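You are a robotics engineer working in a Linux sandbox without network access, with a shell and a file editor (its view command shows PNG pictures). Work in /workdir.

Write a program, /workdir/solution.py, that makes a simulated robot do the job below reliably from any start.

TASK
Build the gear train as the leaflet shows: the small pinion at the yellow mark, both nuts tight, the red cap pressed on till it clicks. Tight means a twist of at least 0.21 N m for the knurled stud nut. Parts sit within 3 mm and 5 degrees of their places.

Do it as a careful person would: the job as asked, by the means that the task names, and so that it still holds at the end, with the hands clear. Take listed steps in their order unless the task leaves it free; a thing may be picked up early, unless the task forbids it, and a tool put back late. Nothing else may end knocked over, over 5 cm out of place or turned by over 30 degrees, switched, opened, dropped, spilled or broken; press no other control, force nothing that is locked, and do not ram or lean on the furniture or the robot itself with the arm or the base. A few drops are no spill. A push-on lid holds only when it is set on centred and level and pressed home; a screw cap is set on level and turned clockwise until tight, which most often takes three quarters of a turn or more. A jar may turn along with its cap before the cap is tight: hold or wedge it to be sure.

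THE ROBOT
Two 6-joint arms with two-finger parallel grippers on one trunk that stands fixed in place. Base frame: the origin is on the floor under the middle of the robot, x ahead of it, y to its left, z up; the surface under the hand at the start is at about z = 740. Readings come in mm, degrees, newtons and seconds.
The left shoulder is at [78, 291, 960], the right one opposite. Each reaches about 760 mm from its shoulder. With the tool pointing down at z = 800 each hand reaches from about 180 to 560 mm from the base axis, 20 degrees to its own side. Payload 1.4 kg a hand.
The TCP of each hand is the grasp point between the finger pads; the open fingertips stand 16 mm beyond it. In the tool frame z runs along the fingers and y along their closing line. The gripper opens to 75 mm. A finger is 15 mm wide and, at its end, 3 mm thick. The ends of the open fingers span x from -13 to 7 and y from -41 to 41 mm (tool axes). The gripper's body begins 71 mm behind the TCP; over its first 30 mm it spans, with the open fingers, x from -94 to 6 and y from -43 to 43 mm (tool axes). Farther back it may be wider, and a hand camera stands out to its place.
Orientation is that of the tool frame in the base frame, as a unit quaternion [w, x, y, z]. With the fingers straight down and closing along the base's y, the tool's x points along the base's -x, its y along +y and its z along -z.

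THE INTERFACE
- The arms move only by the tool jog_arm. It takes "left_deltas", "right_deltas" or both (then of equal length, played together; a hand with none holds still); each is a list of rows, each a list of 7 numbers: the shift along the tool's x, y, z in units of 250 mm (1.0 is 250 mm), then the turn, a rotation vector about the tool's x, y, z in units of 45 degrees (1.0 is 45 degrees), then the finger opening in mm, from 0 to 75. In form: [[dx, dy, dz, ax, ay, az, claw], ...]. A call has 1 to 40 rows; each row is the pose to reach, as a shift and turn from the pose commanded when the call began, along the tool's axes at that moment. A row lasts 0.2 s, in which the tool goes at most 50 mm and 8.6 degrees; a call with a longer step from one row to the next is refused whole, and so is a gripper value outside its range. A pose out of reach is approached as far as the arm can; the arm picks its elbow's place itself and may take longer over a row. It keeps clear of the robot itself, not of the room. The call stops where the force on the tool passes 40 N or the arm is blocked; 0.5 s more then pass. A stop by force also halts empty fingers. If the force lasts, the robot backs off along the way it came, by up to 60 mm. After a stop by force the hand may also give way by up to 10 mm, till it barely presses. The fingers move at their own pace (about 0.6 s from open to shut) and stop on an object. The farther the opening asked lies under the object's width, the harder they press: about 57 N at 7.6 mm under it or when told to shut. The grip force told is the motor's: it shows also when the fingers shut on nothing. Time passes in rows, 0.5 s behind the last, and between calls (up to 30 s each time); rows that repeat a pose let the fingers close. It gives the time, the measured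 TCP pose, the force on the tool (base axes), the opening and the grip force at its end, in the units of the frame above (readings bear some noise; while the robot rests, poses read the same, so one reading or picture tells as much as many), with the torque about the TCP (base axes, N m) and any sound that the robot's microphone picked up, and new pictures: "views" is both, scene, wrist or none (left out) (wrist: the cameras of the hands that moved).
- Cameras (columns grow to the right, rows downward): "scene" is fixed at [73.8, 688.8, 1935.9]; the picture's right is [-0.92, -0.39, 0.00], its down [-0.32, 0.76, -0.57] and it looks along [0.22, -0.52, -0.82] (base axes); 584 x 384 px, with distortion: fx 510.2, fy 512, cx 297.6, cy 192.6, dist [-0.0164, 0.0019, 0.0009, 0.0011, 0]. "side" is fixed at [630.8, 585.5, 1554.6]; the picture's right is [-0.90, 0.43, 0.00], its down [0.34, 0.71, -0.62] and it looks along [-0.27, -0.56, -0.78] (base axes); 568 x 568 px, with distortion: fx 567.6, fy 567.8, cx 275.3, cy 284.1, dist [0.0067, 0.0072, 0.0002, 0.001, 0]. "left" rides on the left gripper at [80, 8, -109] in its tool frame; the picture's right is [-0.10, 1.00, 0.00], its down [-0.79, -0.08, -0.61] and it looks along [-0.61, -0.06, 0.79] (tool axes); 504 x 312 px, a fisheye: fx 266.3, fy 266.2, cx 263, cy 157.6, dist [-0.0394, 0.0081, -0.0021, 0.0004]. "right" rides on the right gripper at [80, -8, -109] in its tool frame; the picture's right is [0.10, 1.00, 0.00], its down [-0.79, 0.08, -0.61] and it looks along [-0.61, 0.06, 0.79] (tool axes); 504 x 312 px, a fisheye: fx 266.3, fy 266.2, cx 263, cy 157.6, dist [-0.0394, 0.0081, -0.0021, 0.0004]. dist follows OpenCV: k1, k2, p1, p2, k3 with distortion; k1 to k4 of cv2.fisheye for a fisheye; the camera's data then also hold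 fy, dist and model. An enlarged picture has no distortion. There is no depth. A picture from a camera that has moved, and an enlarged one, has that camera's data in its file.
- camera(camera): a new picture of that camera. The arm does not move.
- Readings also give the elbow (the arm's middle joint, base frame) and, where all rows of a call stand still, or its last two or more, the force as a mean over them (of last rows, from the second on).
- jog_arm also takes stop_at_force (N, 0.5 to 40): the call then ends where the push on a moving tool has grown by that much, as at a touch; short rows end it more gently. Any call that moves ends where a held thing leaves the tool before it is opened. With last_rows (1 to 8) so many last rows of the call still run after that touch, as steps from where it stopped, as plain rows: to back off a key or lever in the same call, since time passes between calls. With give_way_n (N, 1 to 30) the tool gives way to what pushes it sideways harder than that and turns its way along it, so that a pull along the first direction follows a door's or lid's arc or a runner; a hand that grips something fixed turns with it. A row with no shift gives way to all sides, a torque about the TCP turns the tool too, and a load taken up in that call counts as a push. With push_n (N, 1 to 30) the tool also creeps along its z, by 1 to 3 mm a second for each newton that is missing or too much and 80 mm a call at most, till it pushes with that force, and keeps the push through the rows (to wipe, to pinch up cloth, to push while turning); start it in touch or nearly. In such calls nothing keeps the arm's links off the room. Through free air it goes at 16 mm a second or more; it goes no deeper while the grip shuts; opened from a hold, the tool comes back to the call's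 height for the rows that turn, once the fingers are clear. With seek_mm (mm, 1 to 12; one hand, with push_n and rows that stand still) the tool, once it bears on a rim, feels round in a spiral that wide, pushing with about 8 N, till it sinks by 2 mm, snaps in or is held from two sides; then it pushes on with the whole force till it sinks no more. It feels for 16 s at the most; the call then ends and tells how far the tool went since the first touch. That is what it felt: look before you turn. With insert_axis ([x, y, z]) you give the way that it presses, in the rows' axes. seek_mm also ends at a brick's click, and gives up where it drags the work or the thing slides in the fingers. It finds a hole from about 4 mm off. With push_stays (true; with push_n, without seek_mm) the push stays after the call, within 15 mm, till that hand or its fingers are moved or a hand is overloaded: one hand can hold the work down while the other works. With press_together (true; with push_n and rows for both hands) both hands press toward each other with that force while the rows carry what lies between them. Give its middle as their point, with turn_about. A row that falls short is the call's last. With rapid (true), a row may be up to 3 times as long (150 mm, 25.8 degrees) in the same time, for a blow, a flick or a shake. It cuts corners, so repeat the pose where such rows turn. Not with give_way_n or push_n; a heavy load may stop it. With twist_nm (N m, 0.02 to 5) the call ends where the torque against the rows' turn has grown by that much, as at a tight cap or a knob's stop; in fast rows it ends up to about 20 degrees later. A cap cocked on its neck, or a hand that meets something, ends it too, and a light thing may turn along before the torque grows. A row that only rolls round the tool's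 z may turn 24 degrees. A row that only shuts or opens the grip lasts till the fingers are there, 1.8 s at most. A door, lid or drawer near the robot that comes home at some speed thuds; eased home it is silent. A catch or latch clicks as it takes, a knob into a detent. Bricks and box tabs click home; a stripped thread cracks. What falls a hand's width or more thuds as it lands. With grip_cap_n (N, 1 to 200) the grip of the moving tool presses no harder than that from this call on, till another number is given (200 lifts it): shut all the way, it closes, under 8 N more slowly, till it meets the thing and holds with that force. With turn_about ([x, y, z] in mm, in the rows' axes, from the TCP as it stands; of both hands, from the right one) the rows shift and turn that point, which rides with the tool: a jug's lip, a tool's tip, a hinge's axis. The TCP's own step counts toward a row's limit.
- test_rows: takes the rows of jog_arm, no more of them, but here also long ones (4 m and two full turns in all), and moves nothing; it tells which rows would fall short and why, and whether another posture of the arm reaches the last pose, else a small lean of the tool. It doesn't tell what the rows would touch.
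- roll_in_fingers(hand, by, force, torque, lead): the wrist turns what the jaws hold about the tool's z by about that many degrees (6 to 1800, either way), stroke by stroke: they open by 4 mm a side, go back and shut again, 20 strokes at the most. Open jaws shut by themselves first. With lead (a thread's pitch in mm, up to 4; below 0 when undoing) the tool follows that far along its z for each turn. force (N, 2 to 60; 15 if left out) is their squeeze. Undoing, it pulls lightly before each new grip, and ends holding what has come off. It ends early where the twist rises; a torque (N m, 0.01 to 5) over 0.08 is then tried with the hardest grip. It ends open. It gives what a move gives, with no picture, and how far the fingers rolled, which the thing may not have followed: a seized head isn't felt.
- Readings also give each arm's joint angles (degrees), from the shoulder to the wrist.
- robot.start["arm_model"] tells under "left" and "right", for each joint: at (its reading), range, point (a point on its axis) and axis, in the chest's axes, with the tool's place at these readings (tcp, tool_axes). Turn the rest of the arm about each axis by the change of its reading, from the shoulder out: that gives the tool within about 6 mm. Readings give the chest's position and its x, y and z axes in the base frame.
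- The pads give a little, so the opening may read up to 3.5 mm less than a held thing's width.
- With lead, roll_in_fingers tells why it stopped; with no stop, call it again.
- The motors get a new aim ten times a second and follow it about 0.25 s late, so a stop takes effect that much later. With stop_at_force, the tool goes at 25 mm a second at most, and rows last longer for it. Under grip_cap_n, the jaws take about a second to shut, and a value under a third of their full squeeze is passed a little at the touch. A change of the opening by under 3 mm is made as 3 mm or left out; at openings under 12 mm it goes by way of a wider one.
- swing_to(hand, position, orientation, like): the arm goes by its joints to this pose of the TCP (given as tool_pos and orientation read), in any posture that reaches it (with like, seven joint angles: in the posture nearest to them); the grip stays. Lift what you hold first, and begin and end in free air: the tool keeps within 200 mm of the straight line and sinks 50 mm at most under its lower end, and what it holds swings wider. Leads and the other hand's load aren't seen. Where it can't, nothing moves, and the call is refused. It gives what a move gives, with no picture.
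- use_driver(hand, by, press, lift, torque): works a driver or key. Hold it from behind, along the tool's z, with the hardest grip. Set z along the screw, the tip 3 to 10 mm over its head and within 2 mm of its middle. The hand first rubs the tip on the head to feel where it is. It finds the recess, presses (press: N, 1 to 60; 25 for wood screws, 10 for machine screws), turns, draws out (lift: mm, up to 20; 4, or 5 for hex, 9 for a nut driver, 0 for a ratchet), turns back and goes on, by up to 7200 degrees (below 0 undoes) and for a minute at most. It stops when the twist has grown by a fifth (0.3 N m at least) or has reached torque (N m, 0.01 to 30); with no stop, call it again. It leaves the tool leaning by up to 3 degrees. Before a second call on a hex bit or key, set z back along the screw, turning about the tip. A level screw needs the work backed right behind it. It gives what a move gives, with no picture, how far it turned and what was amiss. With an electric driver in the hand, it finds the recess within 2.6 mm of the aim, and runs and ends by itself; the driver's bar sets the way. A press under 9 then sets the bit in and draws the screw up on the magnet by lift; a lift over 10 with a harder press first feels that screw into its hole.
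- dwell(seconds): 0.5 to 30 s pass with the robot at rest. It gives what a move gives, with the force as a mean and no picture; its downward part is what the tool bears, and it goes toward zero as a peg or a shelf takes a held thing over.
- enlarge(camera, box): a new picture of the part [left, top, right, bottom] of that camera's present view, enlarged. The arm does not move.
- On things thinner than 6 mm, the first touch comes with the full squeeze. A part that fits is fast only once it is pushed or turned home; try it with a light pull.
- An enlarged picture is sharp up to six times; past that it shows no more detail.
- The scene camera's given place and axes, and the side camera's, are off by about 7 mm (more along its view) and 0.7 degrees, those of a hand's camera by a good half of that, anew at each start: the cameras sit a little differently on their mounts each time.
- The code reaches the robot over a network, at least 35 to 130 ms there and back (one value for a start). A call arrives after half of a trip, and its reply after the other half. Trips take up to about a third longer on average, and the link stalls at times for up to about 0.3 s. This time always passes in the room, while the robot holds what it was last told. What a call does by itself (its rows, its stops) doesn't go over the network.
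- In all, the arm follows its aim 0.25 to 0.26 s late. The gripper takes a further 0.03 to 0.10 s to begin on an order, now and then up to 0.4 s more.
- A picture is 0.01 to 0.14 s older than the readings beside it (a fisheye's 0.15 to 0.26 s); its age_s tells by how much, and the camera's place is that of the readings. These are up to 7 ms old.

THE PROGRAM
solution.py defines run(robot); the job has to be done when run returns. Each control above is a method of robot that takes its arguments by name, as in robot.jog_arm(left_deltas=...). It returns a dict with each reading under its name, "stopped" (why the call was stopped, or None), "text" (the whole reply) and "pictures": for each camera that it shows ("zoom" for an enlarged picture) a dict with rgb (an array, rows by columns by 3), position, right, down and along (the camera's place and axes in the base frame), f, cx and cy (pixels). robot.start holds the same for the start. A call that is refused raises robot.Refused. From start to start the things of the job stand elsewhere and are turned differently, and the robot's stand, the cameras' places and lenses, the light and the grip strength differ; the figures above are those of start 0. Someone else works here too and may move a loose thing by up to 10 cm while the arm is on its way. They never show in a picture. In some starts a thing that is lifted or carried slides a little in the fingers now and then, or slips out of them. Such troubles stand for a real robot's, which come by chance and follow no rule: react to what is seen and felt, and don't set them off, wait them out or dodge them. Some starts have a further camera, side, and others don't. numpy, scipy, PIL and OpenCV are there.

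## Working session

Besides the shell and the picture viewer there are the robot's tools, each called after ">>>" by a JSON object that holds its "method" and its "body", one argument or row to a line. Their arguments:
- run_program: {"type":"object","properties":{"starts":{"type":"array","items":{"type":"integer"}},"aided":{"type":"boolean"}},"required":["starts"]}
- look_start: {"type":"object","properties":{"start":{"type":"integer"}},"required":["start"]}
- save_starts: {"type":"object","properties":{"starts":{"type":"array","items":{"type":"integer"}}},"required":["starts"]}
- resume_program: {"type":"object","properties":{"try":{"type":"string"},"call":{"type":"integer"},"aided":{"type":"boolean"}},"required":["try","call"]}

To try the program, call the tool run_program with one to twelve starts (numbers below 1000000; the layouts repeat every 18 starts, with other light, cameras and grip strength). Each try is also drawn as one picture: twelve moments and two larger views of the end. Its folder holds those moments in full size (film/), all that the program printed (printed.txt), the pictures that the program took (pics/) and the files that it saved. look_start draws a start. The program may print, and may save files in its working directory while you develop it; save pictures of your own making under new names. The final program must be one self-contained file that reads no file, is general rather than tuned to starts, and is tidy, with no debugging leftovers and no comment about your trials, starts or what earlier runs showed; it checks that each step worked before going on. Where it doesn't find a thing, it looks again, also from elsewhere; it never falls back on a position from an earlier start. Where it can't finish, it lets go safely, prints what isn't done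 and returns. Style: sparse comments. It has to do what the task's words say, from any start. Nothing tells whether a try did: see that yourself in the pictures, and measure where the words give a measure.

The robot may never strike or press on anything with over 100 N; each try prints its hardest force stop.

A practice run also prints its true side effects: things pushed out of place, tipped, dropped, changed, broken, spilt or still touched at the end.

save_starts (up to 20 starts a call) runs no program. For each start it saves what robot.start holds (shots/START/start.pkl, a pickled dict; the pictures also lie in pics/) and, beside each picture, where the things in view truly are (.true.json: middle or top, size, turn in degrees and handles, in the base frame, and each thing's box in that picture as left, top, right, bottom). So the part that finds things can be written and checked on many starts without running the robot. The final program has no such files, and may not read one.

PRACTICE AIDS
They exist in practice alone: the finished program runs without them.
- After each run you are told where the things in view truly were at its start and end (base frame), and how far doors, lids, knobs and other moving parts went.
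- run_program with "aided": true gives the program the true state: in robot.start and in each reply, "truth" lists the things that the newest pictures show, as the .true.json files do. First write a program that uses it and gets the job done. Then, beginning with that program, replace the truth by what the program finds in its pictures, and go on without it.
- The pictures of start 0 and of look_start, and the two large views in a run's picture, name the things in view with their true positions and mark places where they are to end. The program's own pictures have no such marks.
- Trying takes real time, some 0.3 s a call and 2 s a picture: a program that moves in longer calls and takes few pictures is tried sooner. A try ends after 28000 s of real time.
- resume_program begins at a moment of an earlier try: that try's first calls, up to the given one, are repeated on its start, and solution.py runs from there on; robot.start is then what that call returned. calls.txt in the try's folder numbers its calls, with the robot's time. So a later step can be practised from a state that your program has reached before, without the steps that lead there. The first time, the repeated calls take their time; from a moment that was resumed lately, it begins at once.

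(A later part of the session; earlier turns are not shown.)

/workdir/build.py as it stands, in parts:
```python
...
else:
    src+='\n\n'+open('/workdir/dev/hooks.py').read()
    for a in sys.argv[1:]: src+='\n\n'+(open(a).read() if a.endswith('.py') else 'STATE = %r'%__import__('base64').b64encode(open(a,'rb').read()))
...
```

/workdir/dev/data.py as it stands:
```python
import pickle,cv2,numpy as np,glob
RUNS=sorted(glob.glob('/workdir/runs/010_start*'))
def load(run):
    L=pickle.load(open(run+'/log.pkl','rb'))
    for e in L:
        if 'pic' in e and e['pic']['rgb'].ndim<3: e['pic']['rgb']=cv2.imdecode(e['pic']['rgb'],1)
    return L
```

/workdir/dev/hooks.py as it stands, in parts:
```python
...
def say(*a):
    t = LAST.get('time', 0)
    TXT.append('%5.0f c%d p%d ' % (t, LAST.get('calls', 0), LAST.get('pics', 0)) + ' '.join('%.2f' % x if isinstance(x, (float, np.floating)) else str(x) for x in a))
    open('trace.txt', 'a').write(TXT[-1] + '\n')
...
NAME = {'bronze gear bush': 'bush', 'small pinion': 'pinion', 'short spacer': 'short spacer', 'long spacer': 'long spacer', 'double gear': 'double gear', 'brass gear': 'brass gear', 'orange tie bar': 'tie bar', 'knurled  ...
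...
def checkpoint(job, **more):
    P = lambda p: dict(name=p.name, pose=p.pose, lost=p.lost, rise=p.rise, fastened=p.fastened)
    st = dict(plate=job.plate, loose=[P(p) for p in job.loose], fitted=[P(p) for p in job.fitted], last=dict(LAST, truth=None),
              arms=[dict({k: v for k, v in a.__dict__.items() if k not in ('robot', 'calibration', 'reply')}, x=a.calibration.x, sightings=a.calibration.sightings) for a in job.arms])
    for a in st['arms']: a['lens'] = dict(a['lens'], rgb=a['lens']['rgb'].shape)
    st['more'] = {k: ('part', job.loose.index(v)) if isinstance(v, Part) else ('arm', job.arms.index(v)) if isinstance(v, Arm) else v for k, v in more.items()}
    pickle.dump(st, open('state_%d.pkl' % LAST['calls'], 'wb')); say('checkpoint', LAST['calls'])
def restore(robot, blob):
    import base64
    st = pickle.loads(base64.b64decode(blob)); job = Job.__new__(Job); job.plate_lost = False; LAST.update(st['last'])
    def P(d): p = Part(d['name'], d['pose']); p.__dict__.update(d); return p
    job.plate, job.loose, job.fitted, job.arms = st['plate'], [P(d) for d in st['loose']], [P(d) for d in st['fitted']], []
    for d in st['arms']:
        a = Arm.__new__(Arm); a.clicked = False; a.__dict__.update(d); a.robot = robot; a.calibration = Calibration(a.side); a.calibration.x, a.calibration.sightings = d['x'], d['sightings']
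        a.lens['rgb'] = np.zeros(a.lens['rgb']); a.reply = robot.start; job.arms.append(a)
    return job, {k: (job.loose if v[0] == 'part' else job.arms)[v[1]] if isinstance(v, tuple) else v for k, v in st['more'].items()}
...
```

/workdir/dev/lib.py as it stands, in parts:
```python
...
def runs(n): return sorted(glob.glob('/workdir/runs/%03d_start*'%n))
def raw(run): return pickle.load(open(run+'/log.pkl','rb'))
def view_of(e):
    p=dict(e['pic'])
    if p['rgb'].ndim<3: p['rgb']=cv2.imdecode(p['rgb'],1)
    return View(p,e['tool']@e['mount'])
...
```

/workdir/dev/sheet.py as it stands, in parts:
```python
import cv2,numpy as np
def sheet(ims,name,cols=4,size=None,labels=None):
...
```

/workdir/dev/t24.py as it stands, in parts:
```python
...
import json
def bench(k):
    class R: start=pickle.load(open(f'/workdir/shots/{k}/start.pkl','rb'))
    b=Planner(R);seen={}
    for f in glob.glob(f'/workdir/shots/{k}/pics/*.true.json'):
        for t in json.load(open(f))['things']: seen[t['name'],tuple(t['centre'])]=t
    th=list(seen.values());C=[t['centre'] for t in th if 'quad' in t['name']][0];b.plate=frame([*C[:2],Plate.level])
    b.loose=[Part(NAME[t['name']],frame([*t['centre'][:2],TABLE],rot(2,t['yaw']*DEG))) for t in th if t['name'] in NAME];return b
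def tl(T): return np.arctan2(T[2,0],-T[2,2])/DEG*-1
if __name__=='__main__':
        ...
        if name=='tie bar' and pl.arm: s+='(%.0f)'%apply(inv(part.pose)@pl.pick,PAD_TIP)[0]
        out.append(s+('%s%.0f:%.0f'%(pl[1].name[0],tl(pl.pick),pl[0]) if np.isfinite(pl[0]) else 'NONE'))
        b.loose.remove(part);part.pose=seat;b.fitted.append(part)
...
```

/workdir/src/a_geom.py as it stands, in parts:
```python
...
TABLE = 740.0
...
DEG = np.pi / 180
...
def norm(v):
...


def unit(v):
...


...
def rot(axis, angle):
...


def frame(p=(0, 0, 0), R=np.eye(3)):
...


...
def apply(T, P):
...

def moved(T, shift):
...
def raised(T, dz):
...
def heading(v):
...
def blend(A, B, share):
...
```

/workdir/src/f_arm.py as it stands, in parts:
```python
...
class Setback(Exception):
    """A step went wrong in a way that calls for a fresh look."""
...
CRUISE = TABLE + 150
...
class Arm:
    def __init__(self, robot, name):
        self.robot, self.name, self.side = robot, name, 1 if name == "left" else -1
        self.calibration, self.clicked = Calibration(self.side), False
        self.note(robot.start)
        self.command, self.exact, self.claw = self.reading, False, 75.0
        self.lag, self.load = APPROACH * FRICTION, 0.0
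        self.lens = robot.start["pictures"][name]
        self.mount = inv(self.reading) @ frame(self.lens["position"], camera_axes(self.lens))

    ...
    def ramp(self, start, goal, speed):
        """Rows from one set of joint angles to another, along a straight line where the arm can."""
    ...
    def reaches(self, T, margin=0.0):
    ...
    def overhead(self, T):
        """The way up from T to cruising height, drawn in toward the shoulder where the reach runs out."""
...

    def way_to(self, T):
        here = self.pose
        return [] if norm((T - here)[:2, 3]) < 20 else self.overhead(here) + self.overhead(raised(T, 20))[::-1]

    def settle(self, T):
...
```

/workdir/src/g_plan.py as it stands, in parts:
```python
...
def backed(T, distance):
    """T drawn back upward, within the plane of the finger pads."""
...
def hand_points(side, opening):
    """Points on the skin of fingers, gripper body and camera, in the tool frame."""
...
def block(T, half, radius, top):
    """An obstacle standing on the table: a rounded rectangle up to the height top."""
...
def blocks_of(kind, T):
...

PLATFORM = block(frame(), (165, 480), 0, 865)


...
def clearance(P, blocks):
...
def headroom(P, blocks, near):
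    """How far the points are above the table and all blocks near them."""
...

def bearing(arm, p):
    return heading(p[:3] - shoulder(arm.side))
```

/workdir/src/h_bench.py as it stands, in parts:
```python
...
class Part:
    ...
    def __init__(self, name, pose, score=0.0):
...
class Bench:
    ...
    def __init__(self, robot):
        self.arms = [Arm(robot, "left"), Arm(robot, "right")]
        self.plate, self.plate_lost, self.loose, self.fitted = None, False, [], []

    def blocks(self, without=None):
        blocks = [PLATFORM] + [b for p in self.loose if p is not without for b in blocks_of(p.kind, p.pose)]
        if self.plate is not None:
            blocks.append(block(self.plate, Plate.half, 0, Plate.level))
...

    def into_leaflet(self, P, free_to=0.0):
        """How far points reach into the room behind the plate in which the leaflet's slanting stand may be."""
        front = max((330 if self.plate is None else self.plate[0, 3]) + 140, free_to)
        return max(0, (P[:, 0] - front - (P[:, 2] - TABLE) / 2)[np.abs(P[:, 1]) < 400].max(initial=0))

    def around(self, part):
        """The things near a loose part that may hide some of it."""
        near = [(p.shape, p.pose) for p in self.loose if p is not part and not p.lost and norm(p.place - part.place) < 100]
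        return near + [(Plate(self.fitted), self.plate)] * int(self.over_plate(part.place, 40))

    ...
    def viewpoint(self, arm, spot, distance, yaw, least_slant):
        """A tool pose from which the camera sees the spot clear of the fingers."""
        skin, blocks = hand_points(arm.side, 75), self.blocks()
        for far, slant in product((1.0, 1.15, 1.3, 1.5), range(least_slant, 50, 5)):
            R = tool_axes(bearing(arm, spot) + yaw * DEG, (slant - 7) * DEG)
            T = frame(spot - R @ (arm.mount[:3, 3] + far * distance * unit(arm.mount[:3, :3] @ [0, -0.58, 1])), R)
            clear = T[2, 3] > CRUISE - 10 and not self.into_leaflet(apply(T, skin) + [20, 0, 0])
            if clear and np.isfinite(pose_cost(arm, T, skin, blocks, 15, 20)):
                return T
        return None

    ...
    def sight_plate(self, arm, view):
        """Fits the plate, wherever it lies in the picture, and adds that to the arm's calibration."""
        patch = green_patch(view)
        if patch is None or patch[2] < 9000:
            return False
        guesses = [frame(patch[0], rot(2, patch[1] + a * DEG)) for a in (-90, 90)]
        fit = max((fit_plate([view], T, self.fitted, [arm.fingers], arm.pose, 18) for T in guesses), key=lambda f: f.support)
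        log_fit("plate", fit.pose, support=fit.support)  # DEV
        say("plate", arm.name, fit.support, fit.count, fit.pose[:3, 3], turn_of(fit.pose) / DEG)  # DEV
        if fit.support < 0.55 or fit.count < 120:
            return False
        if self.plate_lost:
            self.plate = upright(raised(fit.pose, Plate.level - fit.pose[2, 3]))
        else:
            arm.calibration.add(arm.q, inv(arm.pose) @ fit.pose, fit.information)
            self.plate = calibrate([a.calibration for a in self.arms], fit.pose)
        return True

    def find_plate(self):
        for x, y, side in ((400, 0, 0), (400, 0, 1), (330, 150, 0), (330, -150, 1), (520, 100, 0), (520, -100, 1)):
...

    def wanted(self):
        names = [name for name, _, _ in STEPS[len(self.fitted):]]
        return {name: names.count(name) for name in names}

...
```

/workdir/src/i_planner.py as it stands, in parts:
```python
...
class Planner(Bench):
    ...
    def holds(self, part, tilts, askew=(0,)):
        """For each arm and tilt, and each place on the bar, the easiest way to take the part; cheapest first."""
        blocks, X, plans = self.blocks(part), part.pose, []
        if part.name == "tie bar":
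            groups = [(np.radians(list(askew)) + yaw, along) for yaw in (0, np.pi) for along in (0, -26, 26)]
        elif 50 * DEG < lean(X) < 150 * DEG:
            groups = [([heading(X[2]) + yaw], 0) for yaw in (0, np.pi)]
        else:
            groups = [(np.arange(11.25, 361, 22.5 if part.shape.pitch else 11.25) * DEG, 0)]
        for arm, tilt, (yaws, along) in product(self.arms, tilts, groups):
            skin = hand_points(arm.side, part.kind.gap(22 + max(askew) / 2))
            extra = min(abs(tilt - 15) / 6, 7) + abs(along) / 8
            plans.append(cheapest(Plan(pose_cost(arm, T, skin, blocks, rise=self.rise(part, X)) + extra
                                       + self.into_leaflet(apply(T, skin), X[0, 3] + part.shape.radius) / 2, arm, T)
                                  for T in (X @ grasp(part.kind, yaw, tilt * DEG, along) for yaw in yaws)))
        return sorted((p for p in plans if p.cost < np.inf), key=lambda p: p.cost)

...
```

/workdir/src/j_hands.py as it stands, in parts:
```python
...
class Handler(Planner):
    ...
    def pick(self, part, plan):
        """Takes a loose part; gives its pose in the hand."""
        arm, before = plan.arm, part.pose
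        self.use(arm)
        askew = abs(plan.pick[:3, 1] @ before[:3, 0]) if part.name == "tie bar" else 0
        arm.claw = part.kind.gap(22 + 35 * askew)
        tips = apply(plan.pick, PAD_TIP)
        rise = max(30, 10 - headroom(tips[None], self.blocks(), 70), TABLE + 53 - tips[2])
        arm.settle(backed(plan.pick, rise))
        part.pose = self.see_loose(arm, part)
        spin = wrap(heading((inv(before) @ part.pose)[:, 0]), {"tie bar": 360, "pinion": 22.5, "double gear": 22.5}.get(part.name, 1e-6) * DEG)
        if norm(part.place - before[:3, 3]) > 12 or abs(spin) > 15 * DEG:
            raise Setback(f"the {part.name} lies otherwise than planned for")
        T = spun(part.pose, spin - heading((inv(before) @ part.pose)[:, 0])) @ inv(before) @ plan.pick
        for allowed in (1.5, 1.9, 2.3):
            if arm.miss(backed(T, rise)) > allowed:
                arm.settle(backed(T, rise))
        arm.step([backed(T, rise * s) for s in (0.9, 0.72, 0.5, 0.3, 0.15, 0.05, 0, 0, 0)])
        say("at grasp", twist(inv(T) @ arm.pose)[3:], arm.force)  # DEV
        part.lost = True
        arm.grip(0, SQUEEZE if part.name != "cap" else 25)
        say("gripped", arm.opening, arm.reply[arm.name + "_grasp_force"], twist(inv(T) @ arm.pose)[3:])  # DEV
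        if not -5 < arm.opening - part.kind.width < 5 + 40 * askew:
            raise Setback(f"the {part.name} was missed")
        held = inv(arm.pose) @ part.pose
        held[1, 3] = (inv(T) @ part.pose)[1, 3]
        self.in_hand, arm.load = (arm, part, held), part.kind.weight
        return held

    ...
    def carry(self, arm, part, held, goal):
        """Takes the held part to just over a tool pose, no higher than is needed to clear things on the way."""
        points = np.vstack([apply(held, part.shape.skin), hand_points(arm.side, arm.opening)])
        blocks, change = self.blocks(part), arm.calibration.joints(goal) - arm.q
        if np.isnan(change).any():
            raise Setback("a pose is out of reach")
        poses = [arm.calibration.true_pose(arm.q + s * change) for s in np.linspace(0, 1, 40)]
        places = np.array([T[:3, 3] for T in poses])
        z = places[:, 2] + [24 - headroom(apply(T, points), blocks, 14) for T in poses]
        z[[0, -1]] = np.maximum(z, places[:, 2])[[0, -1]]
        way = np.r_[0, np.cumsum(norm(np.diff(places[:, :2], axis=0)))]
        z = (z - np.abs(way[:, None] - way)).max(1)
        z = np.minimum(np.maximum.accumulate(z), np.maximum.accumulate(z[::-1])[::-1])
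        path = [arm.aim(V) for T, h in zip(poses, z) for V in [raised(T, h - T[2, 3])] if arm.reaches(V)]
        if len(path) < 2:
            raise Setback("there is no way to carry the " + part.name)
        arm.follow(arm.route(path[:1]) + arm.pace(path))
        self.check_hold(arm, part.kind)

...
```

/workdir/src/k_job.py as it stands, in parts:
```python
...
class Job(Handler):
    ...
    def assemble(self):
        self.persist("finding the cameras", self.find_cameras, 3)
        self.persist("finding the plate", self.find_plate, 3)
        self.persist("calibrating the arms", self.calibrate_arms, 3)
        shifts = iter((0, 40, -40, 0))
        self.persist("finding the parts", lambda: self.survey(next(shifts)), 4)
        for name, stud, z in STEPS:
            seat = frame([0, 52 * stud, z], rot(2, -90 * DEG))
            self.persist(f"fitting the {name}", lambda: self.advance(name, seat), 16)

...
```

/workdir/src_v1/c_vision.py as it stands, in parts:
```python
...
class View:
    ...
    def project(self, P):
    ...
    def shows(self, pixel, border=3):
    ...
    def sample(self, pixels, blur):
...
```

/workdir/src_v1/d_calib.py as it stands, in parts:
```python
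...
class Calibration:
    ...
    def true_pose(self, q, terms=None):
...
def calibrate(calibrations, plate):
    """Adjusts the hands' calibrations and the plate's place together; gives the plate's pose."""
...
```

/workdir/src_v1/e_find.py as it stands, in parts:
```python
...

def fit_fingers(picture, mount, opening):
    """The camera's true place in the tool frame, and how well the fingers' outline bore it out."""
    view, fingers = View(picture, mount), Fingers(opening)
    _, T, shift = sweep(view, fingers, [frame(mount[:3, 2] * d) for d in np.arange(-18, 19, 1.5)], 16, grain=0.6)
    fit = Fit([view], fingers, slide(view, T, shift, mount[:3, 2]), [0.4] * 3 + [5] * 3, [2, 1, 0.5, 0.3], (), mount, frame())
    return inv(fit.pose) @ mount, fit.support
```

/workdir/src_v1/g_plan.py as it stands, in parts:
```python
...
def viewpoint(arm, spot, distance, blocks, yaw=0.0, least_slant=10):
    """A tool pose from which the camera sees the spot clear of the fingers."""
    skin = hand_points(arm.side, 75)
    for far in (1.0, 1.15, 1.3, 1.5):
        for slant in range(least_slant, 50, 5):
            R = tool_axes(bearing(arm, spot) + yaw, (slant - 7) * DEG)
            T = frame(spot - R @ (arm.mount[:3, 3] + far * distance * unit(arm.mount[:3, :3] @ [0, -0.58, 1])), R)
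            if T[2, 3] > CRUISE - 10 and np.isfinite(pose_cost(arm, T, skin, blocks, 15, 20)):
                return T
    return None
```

View /workdir/pics/a.png

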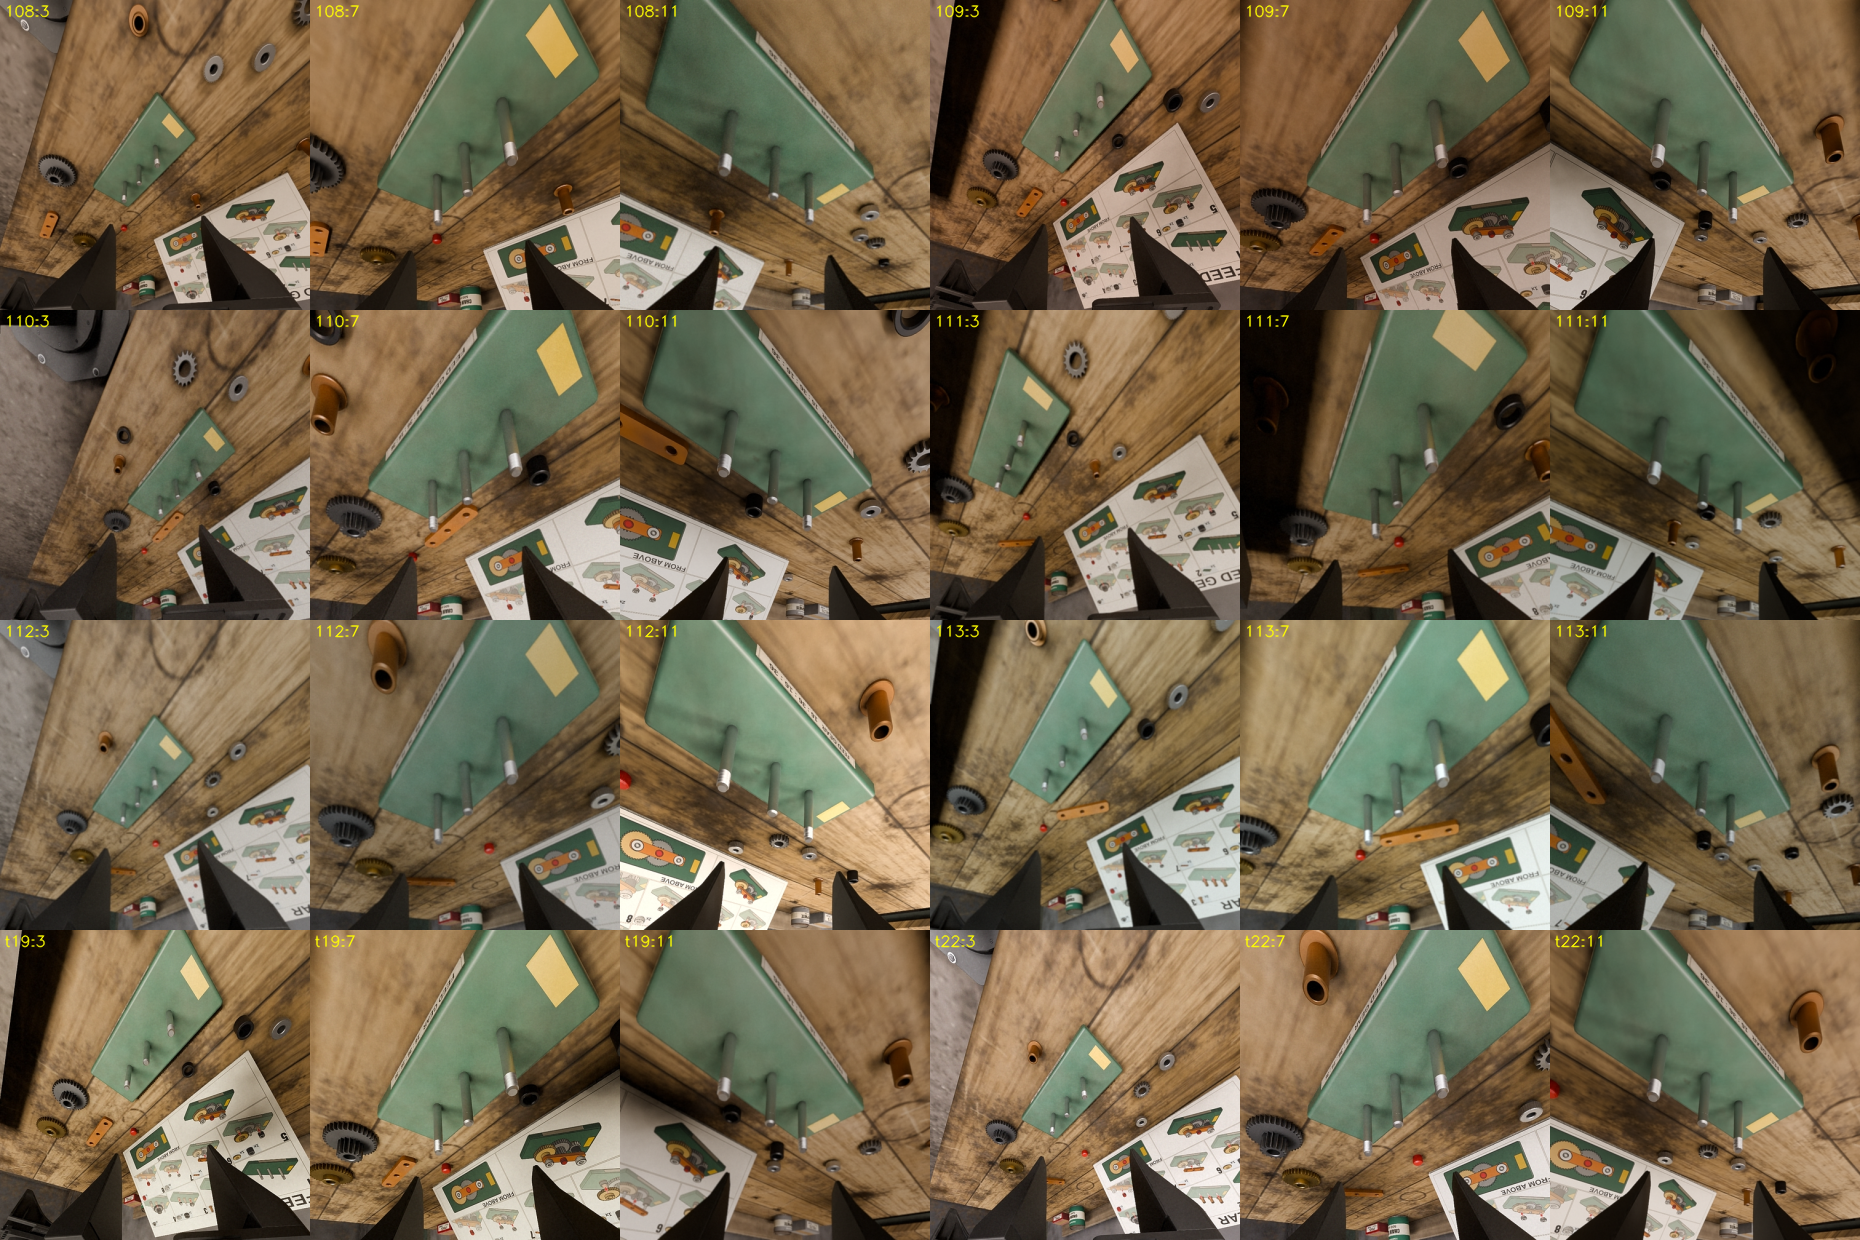

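```bash
cd /workdir; python - <<'E'
def sub(f,a,b,n=1):
    s=open(f).read(); assert s.count(a)>=1,(f,a); open(f,'w').write(s.replace(a,b) if n==0 else s.replace(a,b,n))
sub('src/e_find.py','''def fit_fingers(''','''def leaflet_in(views):
    """The middle of the white leaflet's lower edge, with x pointing into its stand, and how clearly it shows."""
    slope, across = unit(np.array([1.0, 0, 2])), np.array([0, 1.0, 0])
    rim = [(across * y, slope, [-1, 0, 0]) for y in np.linspace(-195, 195, 14)]
    rim += [(across * 210 * s + slope * d, -s * across, s * across) for s in (-1, 1) for d in np.linspace(25, 175, 6)]
    at, inward, outward = np.array(rim).transpose(1, 0, 2)
    best = (0.0, frame([600, 0, TABLE]))
    for step, count, gap in ((20, 13, 16), (5, 4, 6)):
        grid = np.arange(-count, count + 1) * step
        shifts = np.array([(x, y, 0) for x in grid for y in grid])[:, None]
        start, best = best[1], (-1.0, best[1])
        for T in (spun(start, a) for a in grid / 7 * DEG):
            score = 0
            for view in views:
                pixels = [view.project(apply(T, at + gap * d) + shifts) for d in (inward, outward)]
                inner, outer = (np.log(view.sample(p, 1)[..., 2]) for p in pixels)
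                score = score + (np.clip(inner - outer, -0.7, 0.7) * view.shows(pixels[0]) * view.shows(pixels[1])).mean(1)
            if score.max() / len(views) > best[0]:
                best = score.max() / len(views), moved(T, shifts[score.argmax(), 0])
    return best


def fit_fingers(''')
E
cat > dev/t41.py <<'E'
from lib import *
ims=[];lab=[]
for r in runs(20)+runs(17)+runs(15):
    L=raw(r);Z={e['n']:e for e in L if e['kind']=='zoom'}
    V=[view_of(Z[n]) for n in range(3,13)];t0=time.time();s,T=leaflet_in(V)
    tr=[t for e in L if e.get('truth') for t in e['truth'] if 'leaf' in t['name']][:1]
    P=[f[1] for n in range(4,13) for f in Z[n]['fits']][-1]
    print(r[-12:],'%.2f'%s,T[:2,3],'%.1f'%(heading(T[:,0])/DEG),'plate',P[:2,3],apply(T,[96,0,0])[:2],[(t['centre'],t['yaw']) for t in tr],'%.1fs'%(time.time()-t0))
    for v in (V[0],V[8]):
        im=v.rgb.copy();C=v.project(apply(T,[[133,-210,265],[0,-210,0],[0,210,0],[133,210,265]]));cv2.polylines(im,[C.astype(np.int32)],False,(255,0,255),2)
        ims.append(cv2.resize(im,(230,230),interpolation=cv2.INTER_AREA));lab.append(r[-3:])
sheet(ims,'/workdir/pics/a.png',8,labels=lab)
E
python dev/t41.py
```

```text
020_start108 0.26 [665. -35.] -10.0 plate [406.6  -45.74] [759.54 -51.67] [] 1.1s
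020_start109 0.16 [510.  75.] 2.9 plate [364.28  -6.64] [605.88  79.79] [] 1.1s
020_start110 0.19 [645.  15.] 2.9 plate [446.05   1.66] [740.88  19.79] [] 1.1s
020_start111 0.13 [575. -35.] -5.0 plate [318.05 -98.36] [670.63 -43.37] [] 1.0s
020_start112 0.21 [640.  15.] -2.1 plate [397.82 -50.83] [735.93  11.41] [] 1.0s
020_start113 0.18 [610.  40.] -11.4 plate [349.33  -3.29] [704.1   20.98] [] 1.1s
/017_start19 0.15 [510.  80.] 3.6 plate [365.83  -8.  ] [605.81  85.98] [([600.0, -97.0, 873.0], -90.0)] 1.0s
/017_start22 0.22 [645.   5.] -2.1 plate [398.63 -49.71] [740.93   1.41] [([743.0, 0.0, 873.0], -94.0)] 1.1s
/017_start31 0.21 [600.  90.] -9.3 plate [351.5   97.59] [694.74  74.51] [([699.0, 80.0, 873.0], -98.0)] 1.0s
/017_start35 0.19 [630. -95.] -1.4 plate [401.86   3.48] [725.97 -97.39] [([727.0, -114.0, 873.0], -92.0)] 1.0s
/015_start19 0.16 [510.  85.] 1.4 plate [365.72  -5.98] [605.97  87.39] [([600.0, -97.0, 873.0], -90.0)] 1.0s
/015_start23 0.16 [605.  45.] -8.6 plate [347.65  -4.26] [699.93  30.69] [([706.0, 20.0, 873.0], -100.0)] 1.1s
/015_start31 0.21 [600.  90.] -8.6 plate [351.66  97.85] [694.93  75.69] [([699.0, 80.0, 873.0], -98.0)] 1.0s
/015_start32 0.19 [620.  85.] -0.7 plate [398.13  93.45] [715.99  83.8 ] [([726.0, 94.0, 873.0], -88.0)] 1.1s
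/015_start33 0.23 [ 640. -155.] -0.7 plate [395.02 -51.12] [ 735.99 -156.2 ] [([740.0, -156.0, 873.0], -93.0)] 1.1s
/015_start35 0.19 [630. -95.] -1.4 plate [401.96   3.67] [725.97 -97.39] [([727.0, -114.0, 873.0], -92.0)] 1.6s
```

View /workdir/pics/a.png

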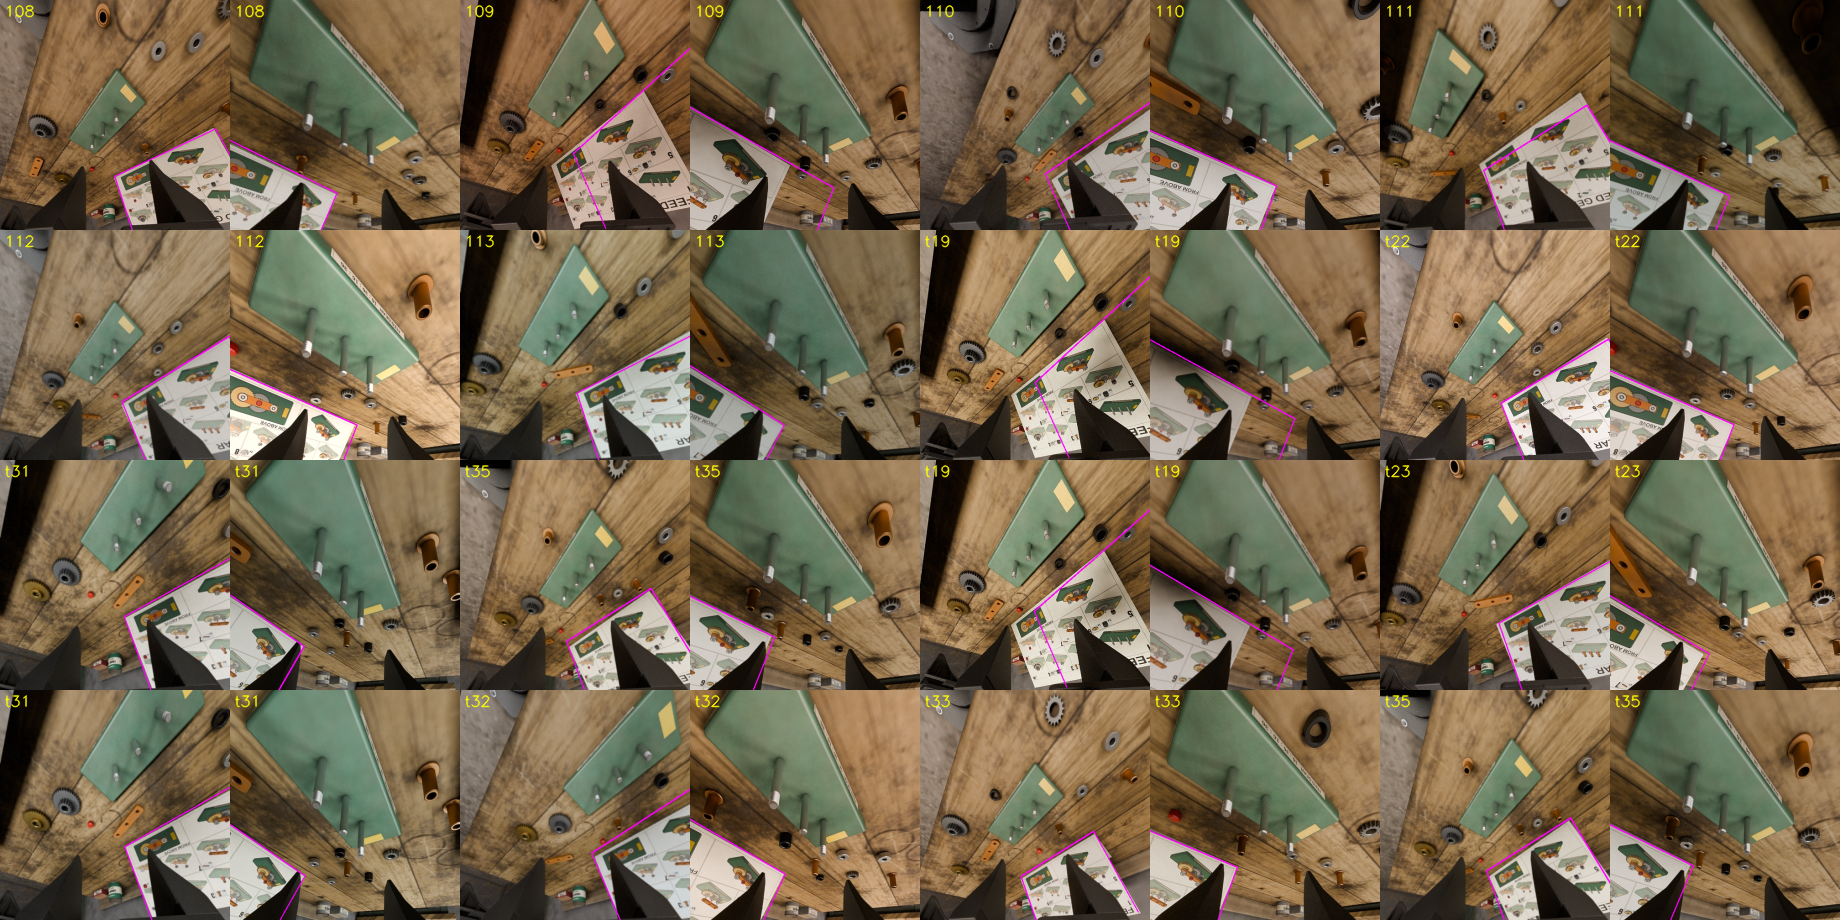

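```bash
cd /workdir; python - <<'E'
def sub(f,a,b,n=1):
    s=open(f).read(); assert s.count(a)>=1,(f,a); open(f,'w').write(s.replace(a,b) if n==0 else s.replace(a,b,n))
sub('src/e_find.py','''inner, outer = (np.log(view.sample(p, 1)[..., 2]) for p in pixels)''','''inner, outer = (np.log(view.sample(p, 1)) @ [-1, 0, 1.2] for p in pixels)''')
E
python dev/t41.py
```

```text
020_start108 0.24 [665. -35.] -10.0 plate [406.6  -45.74] [759.54 -51.67] [] 1.2s
020_start109 0.21 [ 515. -105.] 0.7 plate [364.28  -6.64] [ 610.99 -103.8 ] [] 1.2s
020_start110 0.18 [645.  15.] 2.9 plate [446.05   1.66] [740.88  19.79] [] 1.2s
020_start111 0.10 [570. -40.] -3.6 plate [318.05 -98.36] [665.81 -45.98] [] 1.1s
020_start112 0.19 [640.  10.] -2.1 plate [397.82 -50.83] [735.93   6.41] [] 1.2s
020_start113 0.17 [610.  40.] -11.4 plate [349.33  -3.29] [704.1   20.98] [] 1.3s
/017_start19 0.21 [ 515. -105.] 0.7 plate [365.83  -8.  ] [ 610.99 -103.8 ] [([600.0, -97.0, 873.0], -90.0)] 1.0s
/017_start22 0.20 [640.  10.] -2.1 plate [398.63 -49.71] [735.93   6.41] [([743.0, 0.0, 873.0], -94.0)] 1.0s
/017_start31 0.19 [600.  90.] -9.3 plate [351.5   97.59] [694.74  74.51] [([699.0, 80.0, 873.0], -98.0)] 1.1s
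/017_start35 0.18 [625. -95.] -1.4 plate [401.86   3.48] [720.97 -97.39] [([727.0, -114.0, 873.0], -92.0)] 1.2s
/015_start19 0.21 [ 515. -105.] 1.4 plate [365.72  -5.98] [ 610.97 -102.61] [([600.0, -97.0, 873.0], -90.0)] 1.1s
/015_start23 0.16 [610.  45.] -11.4 plate [347.65  -4.26] [704.1   25.98] [([706.0, 20.0, 873.0], -100.0)] 1.1s
/015_start31 0.20 [600.  90.] -8.6 plate [351.66  97.85] [694.93  75.69] [([699.0, 80.0, 873.0], -98.0)] 1.0s
/015_start32 0.18 [620.  85.] -0.7 plate [398.13  93.45] [715.99  83.8 ] [([726.0, 94.0, 873.0], -88.0)] 1.0s
/015_start33 0.22 [ 640. -155.] -0.7 plate [395.02 -51.12] [ 735.99 -156.2 ] [([740.0, -156.0, 873.0], -93.0)] 1.0s
/015_start35 0.18 [ 625. -100.] -0.7 plate [401.96   3.67] [ 720.99 -101.2 ] [([727.0, -114.0, 873.0], -92.0)] 1.1s
```

```bash
cd /workdir; python - <<'E'
def sub(f,a,b,n=1):
    s=open(f).read(); assert s.count(a)>=1,(f,a); open(f,'w').write(s.replace(a,b) if n==0 else s.replace(a,b,n))
sub('src/g_plan.py','''PLATFORM = block(frame(), (165, 480), 0, 865)
''','''def stand_blocks(T, half_width):
    """The leaflet's slanting stand, as steps; T is the middle of its lower edge."""
    return [block(T @ frame([100 + d / 2, 0, 0]), (100 - d / 2, half_width), 8, TABLE + 2 * d + 25) for d in range(0, 135, 12)]


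PLATFORM = block(frame(), (165, 480), 0, 865)
''')
sub('src/f_arm.py','''    def __init__(self, robot, name):
        self.robot, self.name, self.side = robot, name, 1 if name == "left" else -1
''','''    def __init__(self, robot, name, stand):
        self.robot, self.name, self.side, self.stand = robot, name, 1 if name == "left" else -1, stand
''')
sub('src/f_arm.py','''    def way_to(self, T):
        here = self.pose
        return [] if norm((T - here)[:2, 3]) < 20 else self.overhead(here) + self.overhead(raised(T, 20))[::-1]
''','''    def track(self, stops):
        """Close-set true poses on the way through some poses."""
        joints = [self.calibration.joints(T) for T in stops]
        if np.isnan(joints).any():
            raise Setback("a pose is out of reach")
        return stops[:1] + [self.calibration.true_pose(q) for a, b in zip(joints, joints[1:]) for q in self.ramp(a, b, 0.35)]

    def detour(self, A, B, points):
        """The pose, if any is needed, by way of which the points get from A to B past the leaflet's stand."""
        def room(poses):
            return min(clearance(apply(T, points), self.stand) for T in poses)

        best, enough = (room(self.track([A, B])), []), min(room([A, B]) - 2, 20)
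        for back, share in product(range(40, 241, 40), (0.5, 0.2, 0.8)):
            via = moved(blend(A, B, share), [-back, 0, 0])
            if best[0] < enough and via[0, 3] > 250 and self.reaches(via, 2 * DEG):
                best = max(best, (room(self.track([A, via, B])), [via]), key=lambda option: option[0])
        return best[1]

    def way_to(self, T):
        here = self.pose
        if norm((T - here)[:2, 3]) < 20:
            return []
        up, down = self.overhead(here), self.overhead(raised(T, 20))
        return up + self.detour([here, *up][-1], [T, *down][-1], hand_points(self.side, 75)) + down[::-1]
''')
s=open('src/h_bench.py').read()
a=s.index('    def into_leaflet'); b=s.index('    def around')
s=s[:a]+s[b:]
open('src/h_bench.py','w').write(s)
sub('src/h_bench.py','''        self.arms = [Arm(robot, "left"), Arm(robot, "right")]
        self.plate, self.plate_lost, self.loose, self.fitted = None, False, [], []

    def blocks(self, without=None):
        blocks = [PLATFORM] + [b for p in self.loose if p is not without for b in blocks_of(p.kind, p.pose)]
''','''        self.stand = stand_blocks(frame([470, 0, TABLE]), 400)
        self.arms = [Arm(robot, "left", self.stand), Arm(robot, "right", self.stand)]
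        self.plate, self.plate_lost, self.loose, self.fitted, self.glimpses = None, False, [], [], []

    def blocks(self, without=None):
        return [PLATFORM] + self.stand + self.work_blocks(without)

    def work_blocks(self, without=None):
        blocks = [b for p in self.loose if p is not without for b in blocks_of(p.kind, p.pose)]
''')
sub('src/h_bench.py','''            clear = T[2, 3] > CRUISE - 10 and not self.into_leaflet(apply(T, skin) + [20, 0, 0])
            if clear and np.isfinite''','''            if T[2, 3] > CRUISE - 10 and np.isfinite''')
sub('src/h_bench.py','''            self.plate = calibrate([a.calibration for a in self.arms], fit.pose)
''','''            self.plate = calibrate([a.calibration for a in self.arms], fit.pose)
            self.stand[:] = stand_blocks(frame([self.plate[0, 3] + 140, 0, TABLE]), 400)
            self.glimpses.append((arm, arm.q, view))
''')
sub('src/h_bench.py','''    def wanted(self):''','''    def find_leaflet(self):
        for arm, q, view in self.glimpses:
            view.camera = arm.calibration.true_pose(q) @ arm.mount
        score, T = leaflet_in([view for _, _, view in self.glimpses])
        say("leaflet", score, apply(T, [96, 0, 0]), heading(T[:, 0]) / DEG)  # DEV
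        if score > 0.05:
            self.stand[:] = stand_blocks(T, 215)
        return True

    def wanted(self):''')
sub('src/k_job.py','''        shifts = iter(''','''        self.find_leaflet()
        shifts = iter(''')
sub('src/h_bench.py','''            self.stand[:] = stand_blocks(T, 215)
        return True
''','''            self.stand[:] = stand_blocks(T, 215)
''')
sub('src/i_planner.py','''                                       + self.into_leaflet(apply(T, skin), X[0, 3] + part.shape.radius) / 2, arm, T)
''','''                                       + 8 * out_of_sight(backed(T, 40) @ arm.mount, part.place), arm, T)
''')
sub('src/g_plan.py','''def bearing(''','''def out_of_sight(camera, p):
    """Whether the robot's platform hides the point."""
    return clearance(np.linspace(p, camera[:3, 3], 20), [PLATFORM]) < 5


def bearing(''')
sub('src/j_hands.py','headroom(tips[None], self.blocks(), 70)','headroom(tips[None], self.work_blocks(), 70)')
sub('src/j_hands.py','''        blocks, change = self.blocks(part), arm.calibration.joints(goal) - arm.q
        if np.isnan(change).any():
            raise Setback("a pose is out of reach")
        poses = [arm.calibration.true_pose(arm.q + s * change) for s in np.linspace(0, 1, 40)]
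''','''        blocks = [PLATFORM] + self.work_blocks(part)
        poses = arm.track([arm.pose, *arm.detour(arm.pose, goal, points), goal])
''')
sub('dev/t24.py',"for t in th if t['name'] in NAME];return b","for t in th if t['name'] in NAME]\n    b.stand[:]=stand_blocks(LEAF[k],215) if k in LEAF else stand_blocks(frame([900,0,0]),215);return b")
sub('dev/t24.py',"def bench(k):","LEAF={k:frame([x,y,TABLE],rot(2,(a+90)*DEG))@frame([-96,0,0]) for k,(x,y,a) in {0:(758,-56,-100),1:(600,-97,-90),2:(750,18,-87),3:(657,-73,-95),4:(743,0,-94),5:(706,20,-100),6:(699,-73,-98),7:(685,-61,-91),8:(667,-134,-92),13:(699,80,-98),14:(726,94,-88),15:(740,-156,-93),17:(727,-114,-92)}.items()}\ndef bench(k):")
sub('dev/t24.py',"        out.append(s+(","        if pl.arm and pl.arm.detour(pl.pick,raised(pl.place,60),hand_points(pl.arm.side,30)): s+='D'\n        if pl.arm and out_of_sight(backed(pl.pick,40)@pl.arm.mount,part.place): s+='H'\n        out.append(s+(")
sub('dev/hooks.py',"st = dict(plate=job.plate,","st = dict(plate=job.plate, stand=job.stand,")
sub('dev/hooks.py',"job.plate_lost = False;","job.plate_lost = False; job.stand = st.get('stand', stand_blocks(frame([900, 0, 0]), 215));")
sub('dev/hooks.py',"a.robot = robot;","a.robot = robot; a.stand = job.stand;")
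E
(python dev/t24.py 0 > /tmp/a0.txt & python dev/t24.py 1 > /tmp/a1.txt; wait); cat /tmp/a0.txt /tmp/a1.txt | cut -c1-260
```

```text
0 [405. -50.] l15:2 r30:4 l30:4 l15:3 l15:3 r15:1 l15:2 r15:0 (0)r15:6 l15:3 r20:5 r15:3 4s
2 [455.   0.] l15:1 l15:1 r15:1 l15:2 r15:3 r15:0 l20:2 r15:0 (26)r20:9 l15:3 [l50]l20:4 r15:3 7s
4 [405. -50.] l15:1 l15:2 r15:2 l15:2 l15:4 r15:0 l15:2 r15:0 (-0)r15:5 l15:3 l30:7 r15:3 4s
6 [405.   0.] l15:1 r15:2 r15:2 l15:2 l15:3 r15:0 r15:2 r15:1 [r15](-26)l30:9 l15:3 l15:3 r15:4 9s
8 [355. -50.] l15:2 l-0:7 Dl45:11 l15:3 r15:3 r15:0 l15:2 r15:1 (-26)r10:9 l15:3 l15:4 r15:4 5s
10 [ 405. -100.] r15:1 r15:2 r15:2 l15:3 l25:5 r15:0 l15:2 r15:1 (-0)r15:5 r15:3 l30:7 r15:3 4s
12 [455.  50.] l15:1 l15:1 l20:2 l15:2 l20:3 r20:1 l15:2 r15:1 (26)r15:8 l15:3 l20:4 r20:4 4s
14 [405. 100.] l15:1 l15:1 l20:2 l15:2 l15:2 r20:2 l15:1 r15:1 (26)r15:6 l15:3 l15:3 r25:6 4s
16 [455. -50.] l15:1 r15:2 l25:3 l15:2 r25:4 r15:0 l20:3 r15:1 [r15](26)r-5:13 l15:3 r25:6 r15:3 6s
1 [355.   0.] l15:2 l15:2 l15:3 l15:2 r15:3 r15:1 l15:2 r15:1 (0)r15:6 l15:3 Dl30:7 r20:5 4s
3 [ 305. -100.] r15:2 l15:3 Hr-0:14 r15:3 r15:3 r15:2 l15:3 r15:1 (-0)r15:5 r15:4 l15:5 r15:4 6s
5 [355.   0.] l15:1 l15:2 l15:2 l15:3 l15:3 r15:1 l15:2 r15:1 (0)r15:5 l15:3 l15:4 r15:4 4s
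7 [405. -50.] r15:1 l15:2 l20:3 l15:2 l15:3 r15:0 l15:2 r15:1 (-26)r15:8 l15:3 l20:5 r15:3 4s
9 [ 355. -100.] l15:2 l15:2 r-0:6 l15:3 r15:3 r15:1 r15:2 r15:1 (0)r15:5 r15:3 l20:5 r15:3 5s
11 [505. -50.] l20:2 r15:2 l35:5 l20:3 l35:6 r15:0 l20:2 r15:1 [r40](-0)r15:5 l20:4 l40:8 r15:3 6s
13 [355. 100.] l15:1 l15:1 l15:3 l15:2 l15:3 r15:1 l15:1 r15:1 (-26)l15:6 l15:3 l15:3 l15:4 4s
15 [405. -50.] l15:1 l15:2 r20:2 l15:2 r15:3 r15:1 l15:2 r15:1 (0)r15:7 l15:3 l20:5 r15:3 5s
17 [405.   0.] l15:2 l20:2 r20:2 l15:2 l15:3 r15:1 l15:2 r15:1 (0)r15:6 l15:3 l20:4 r15:4 4s
```

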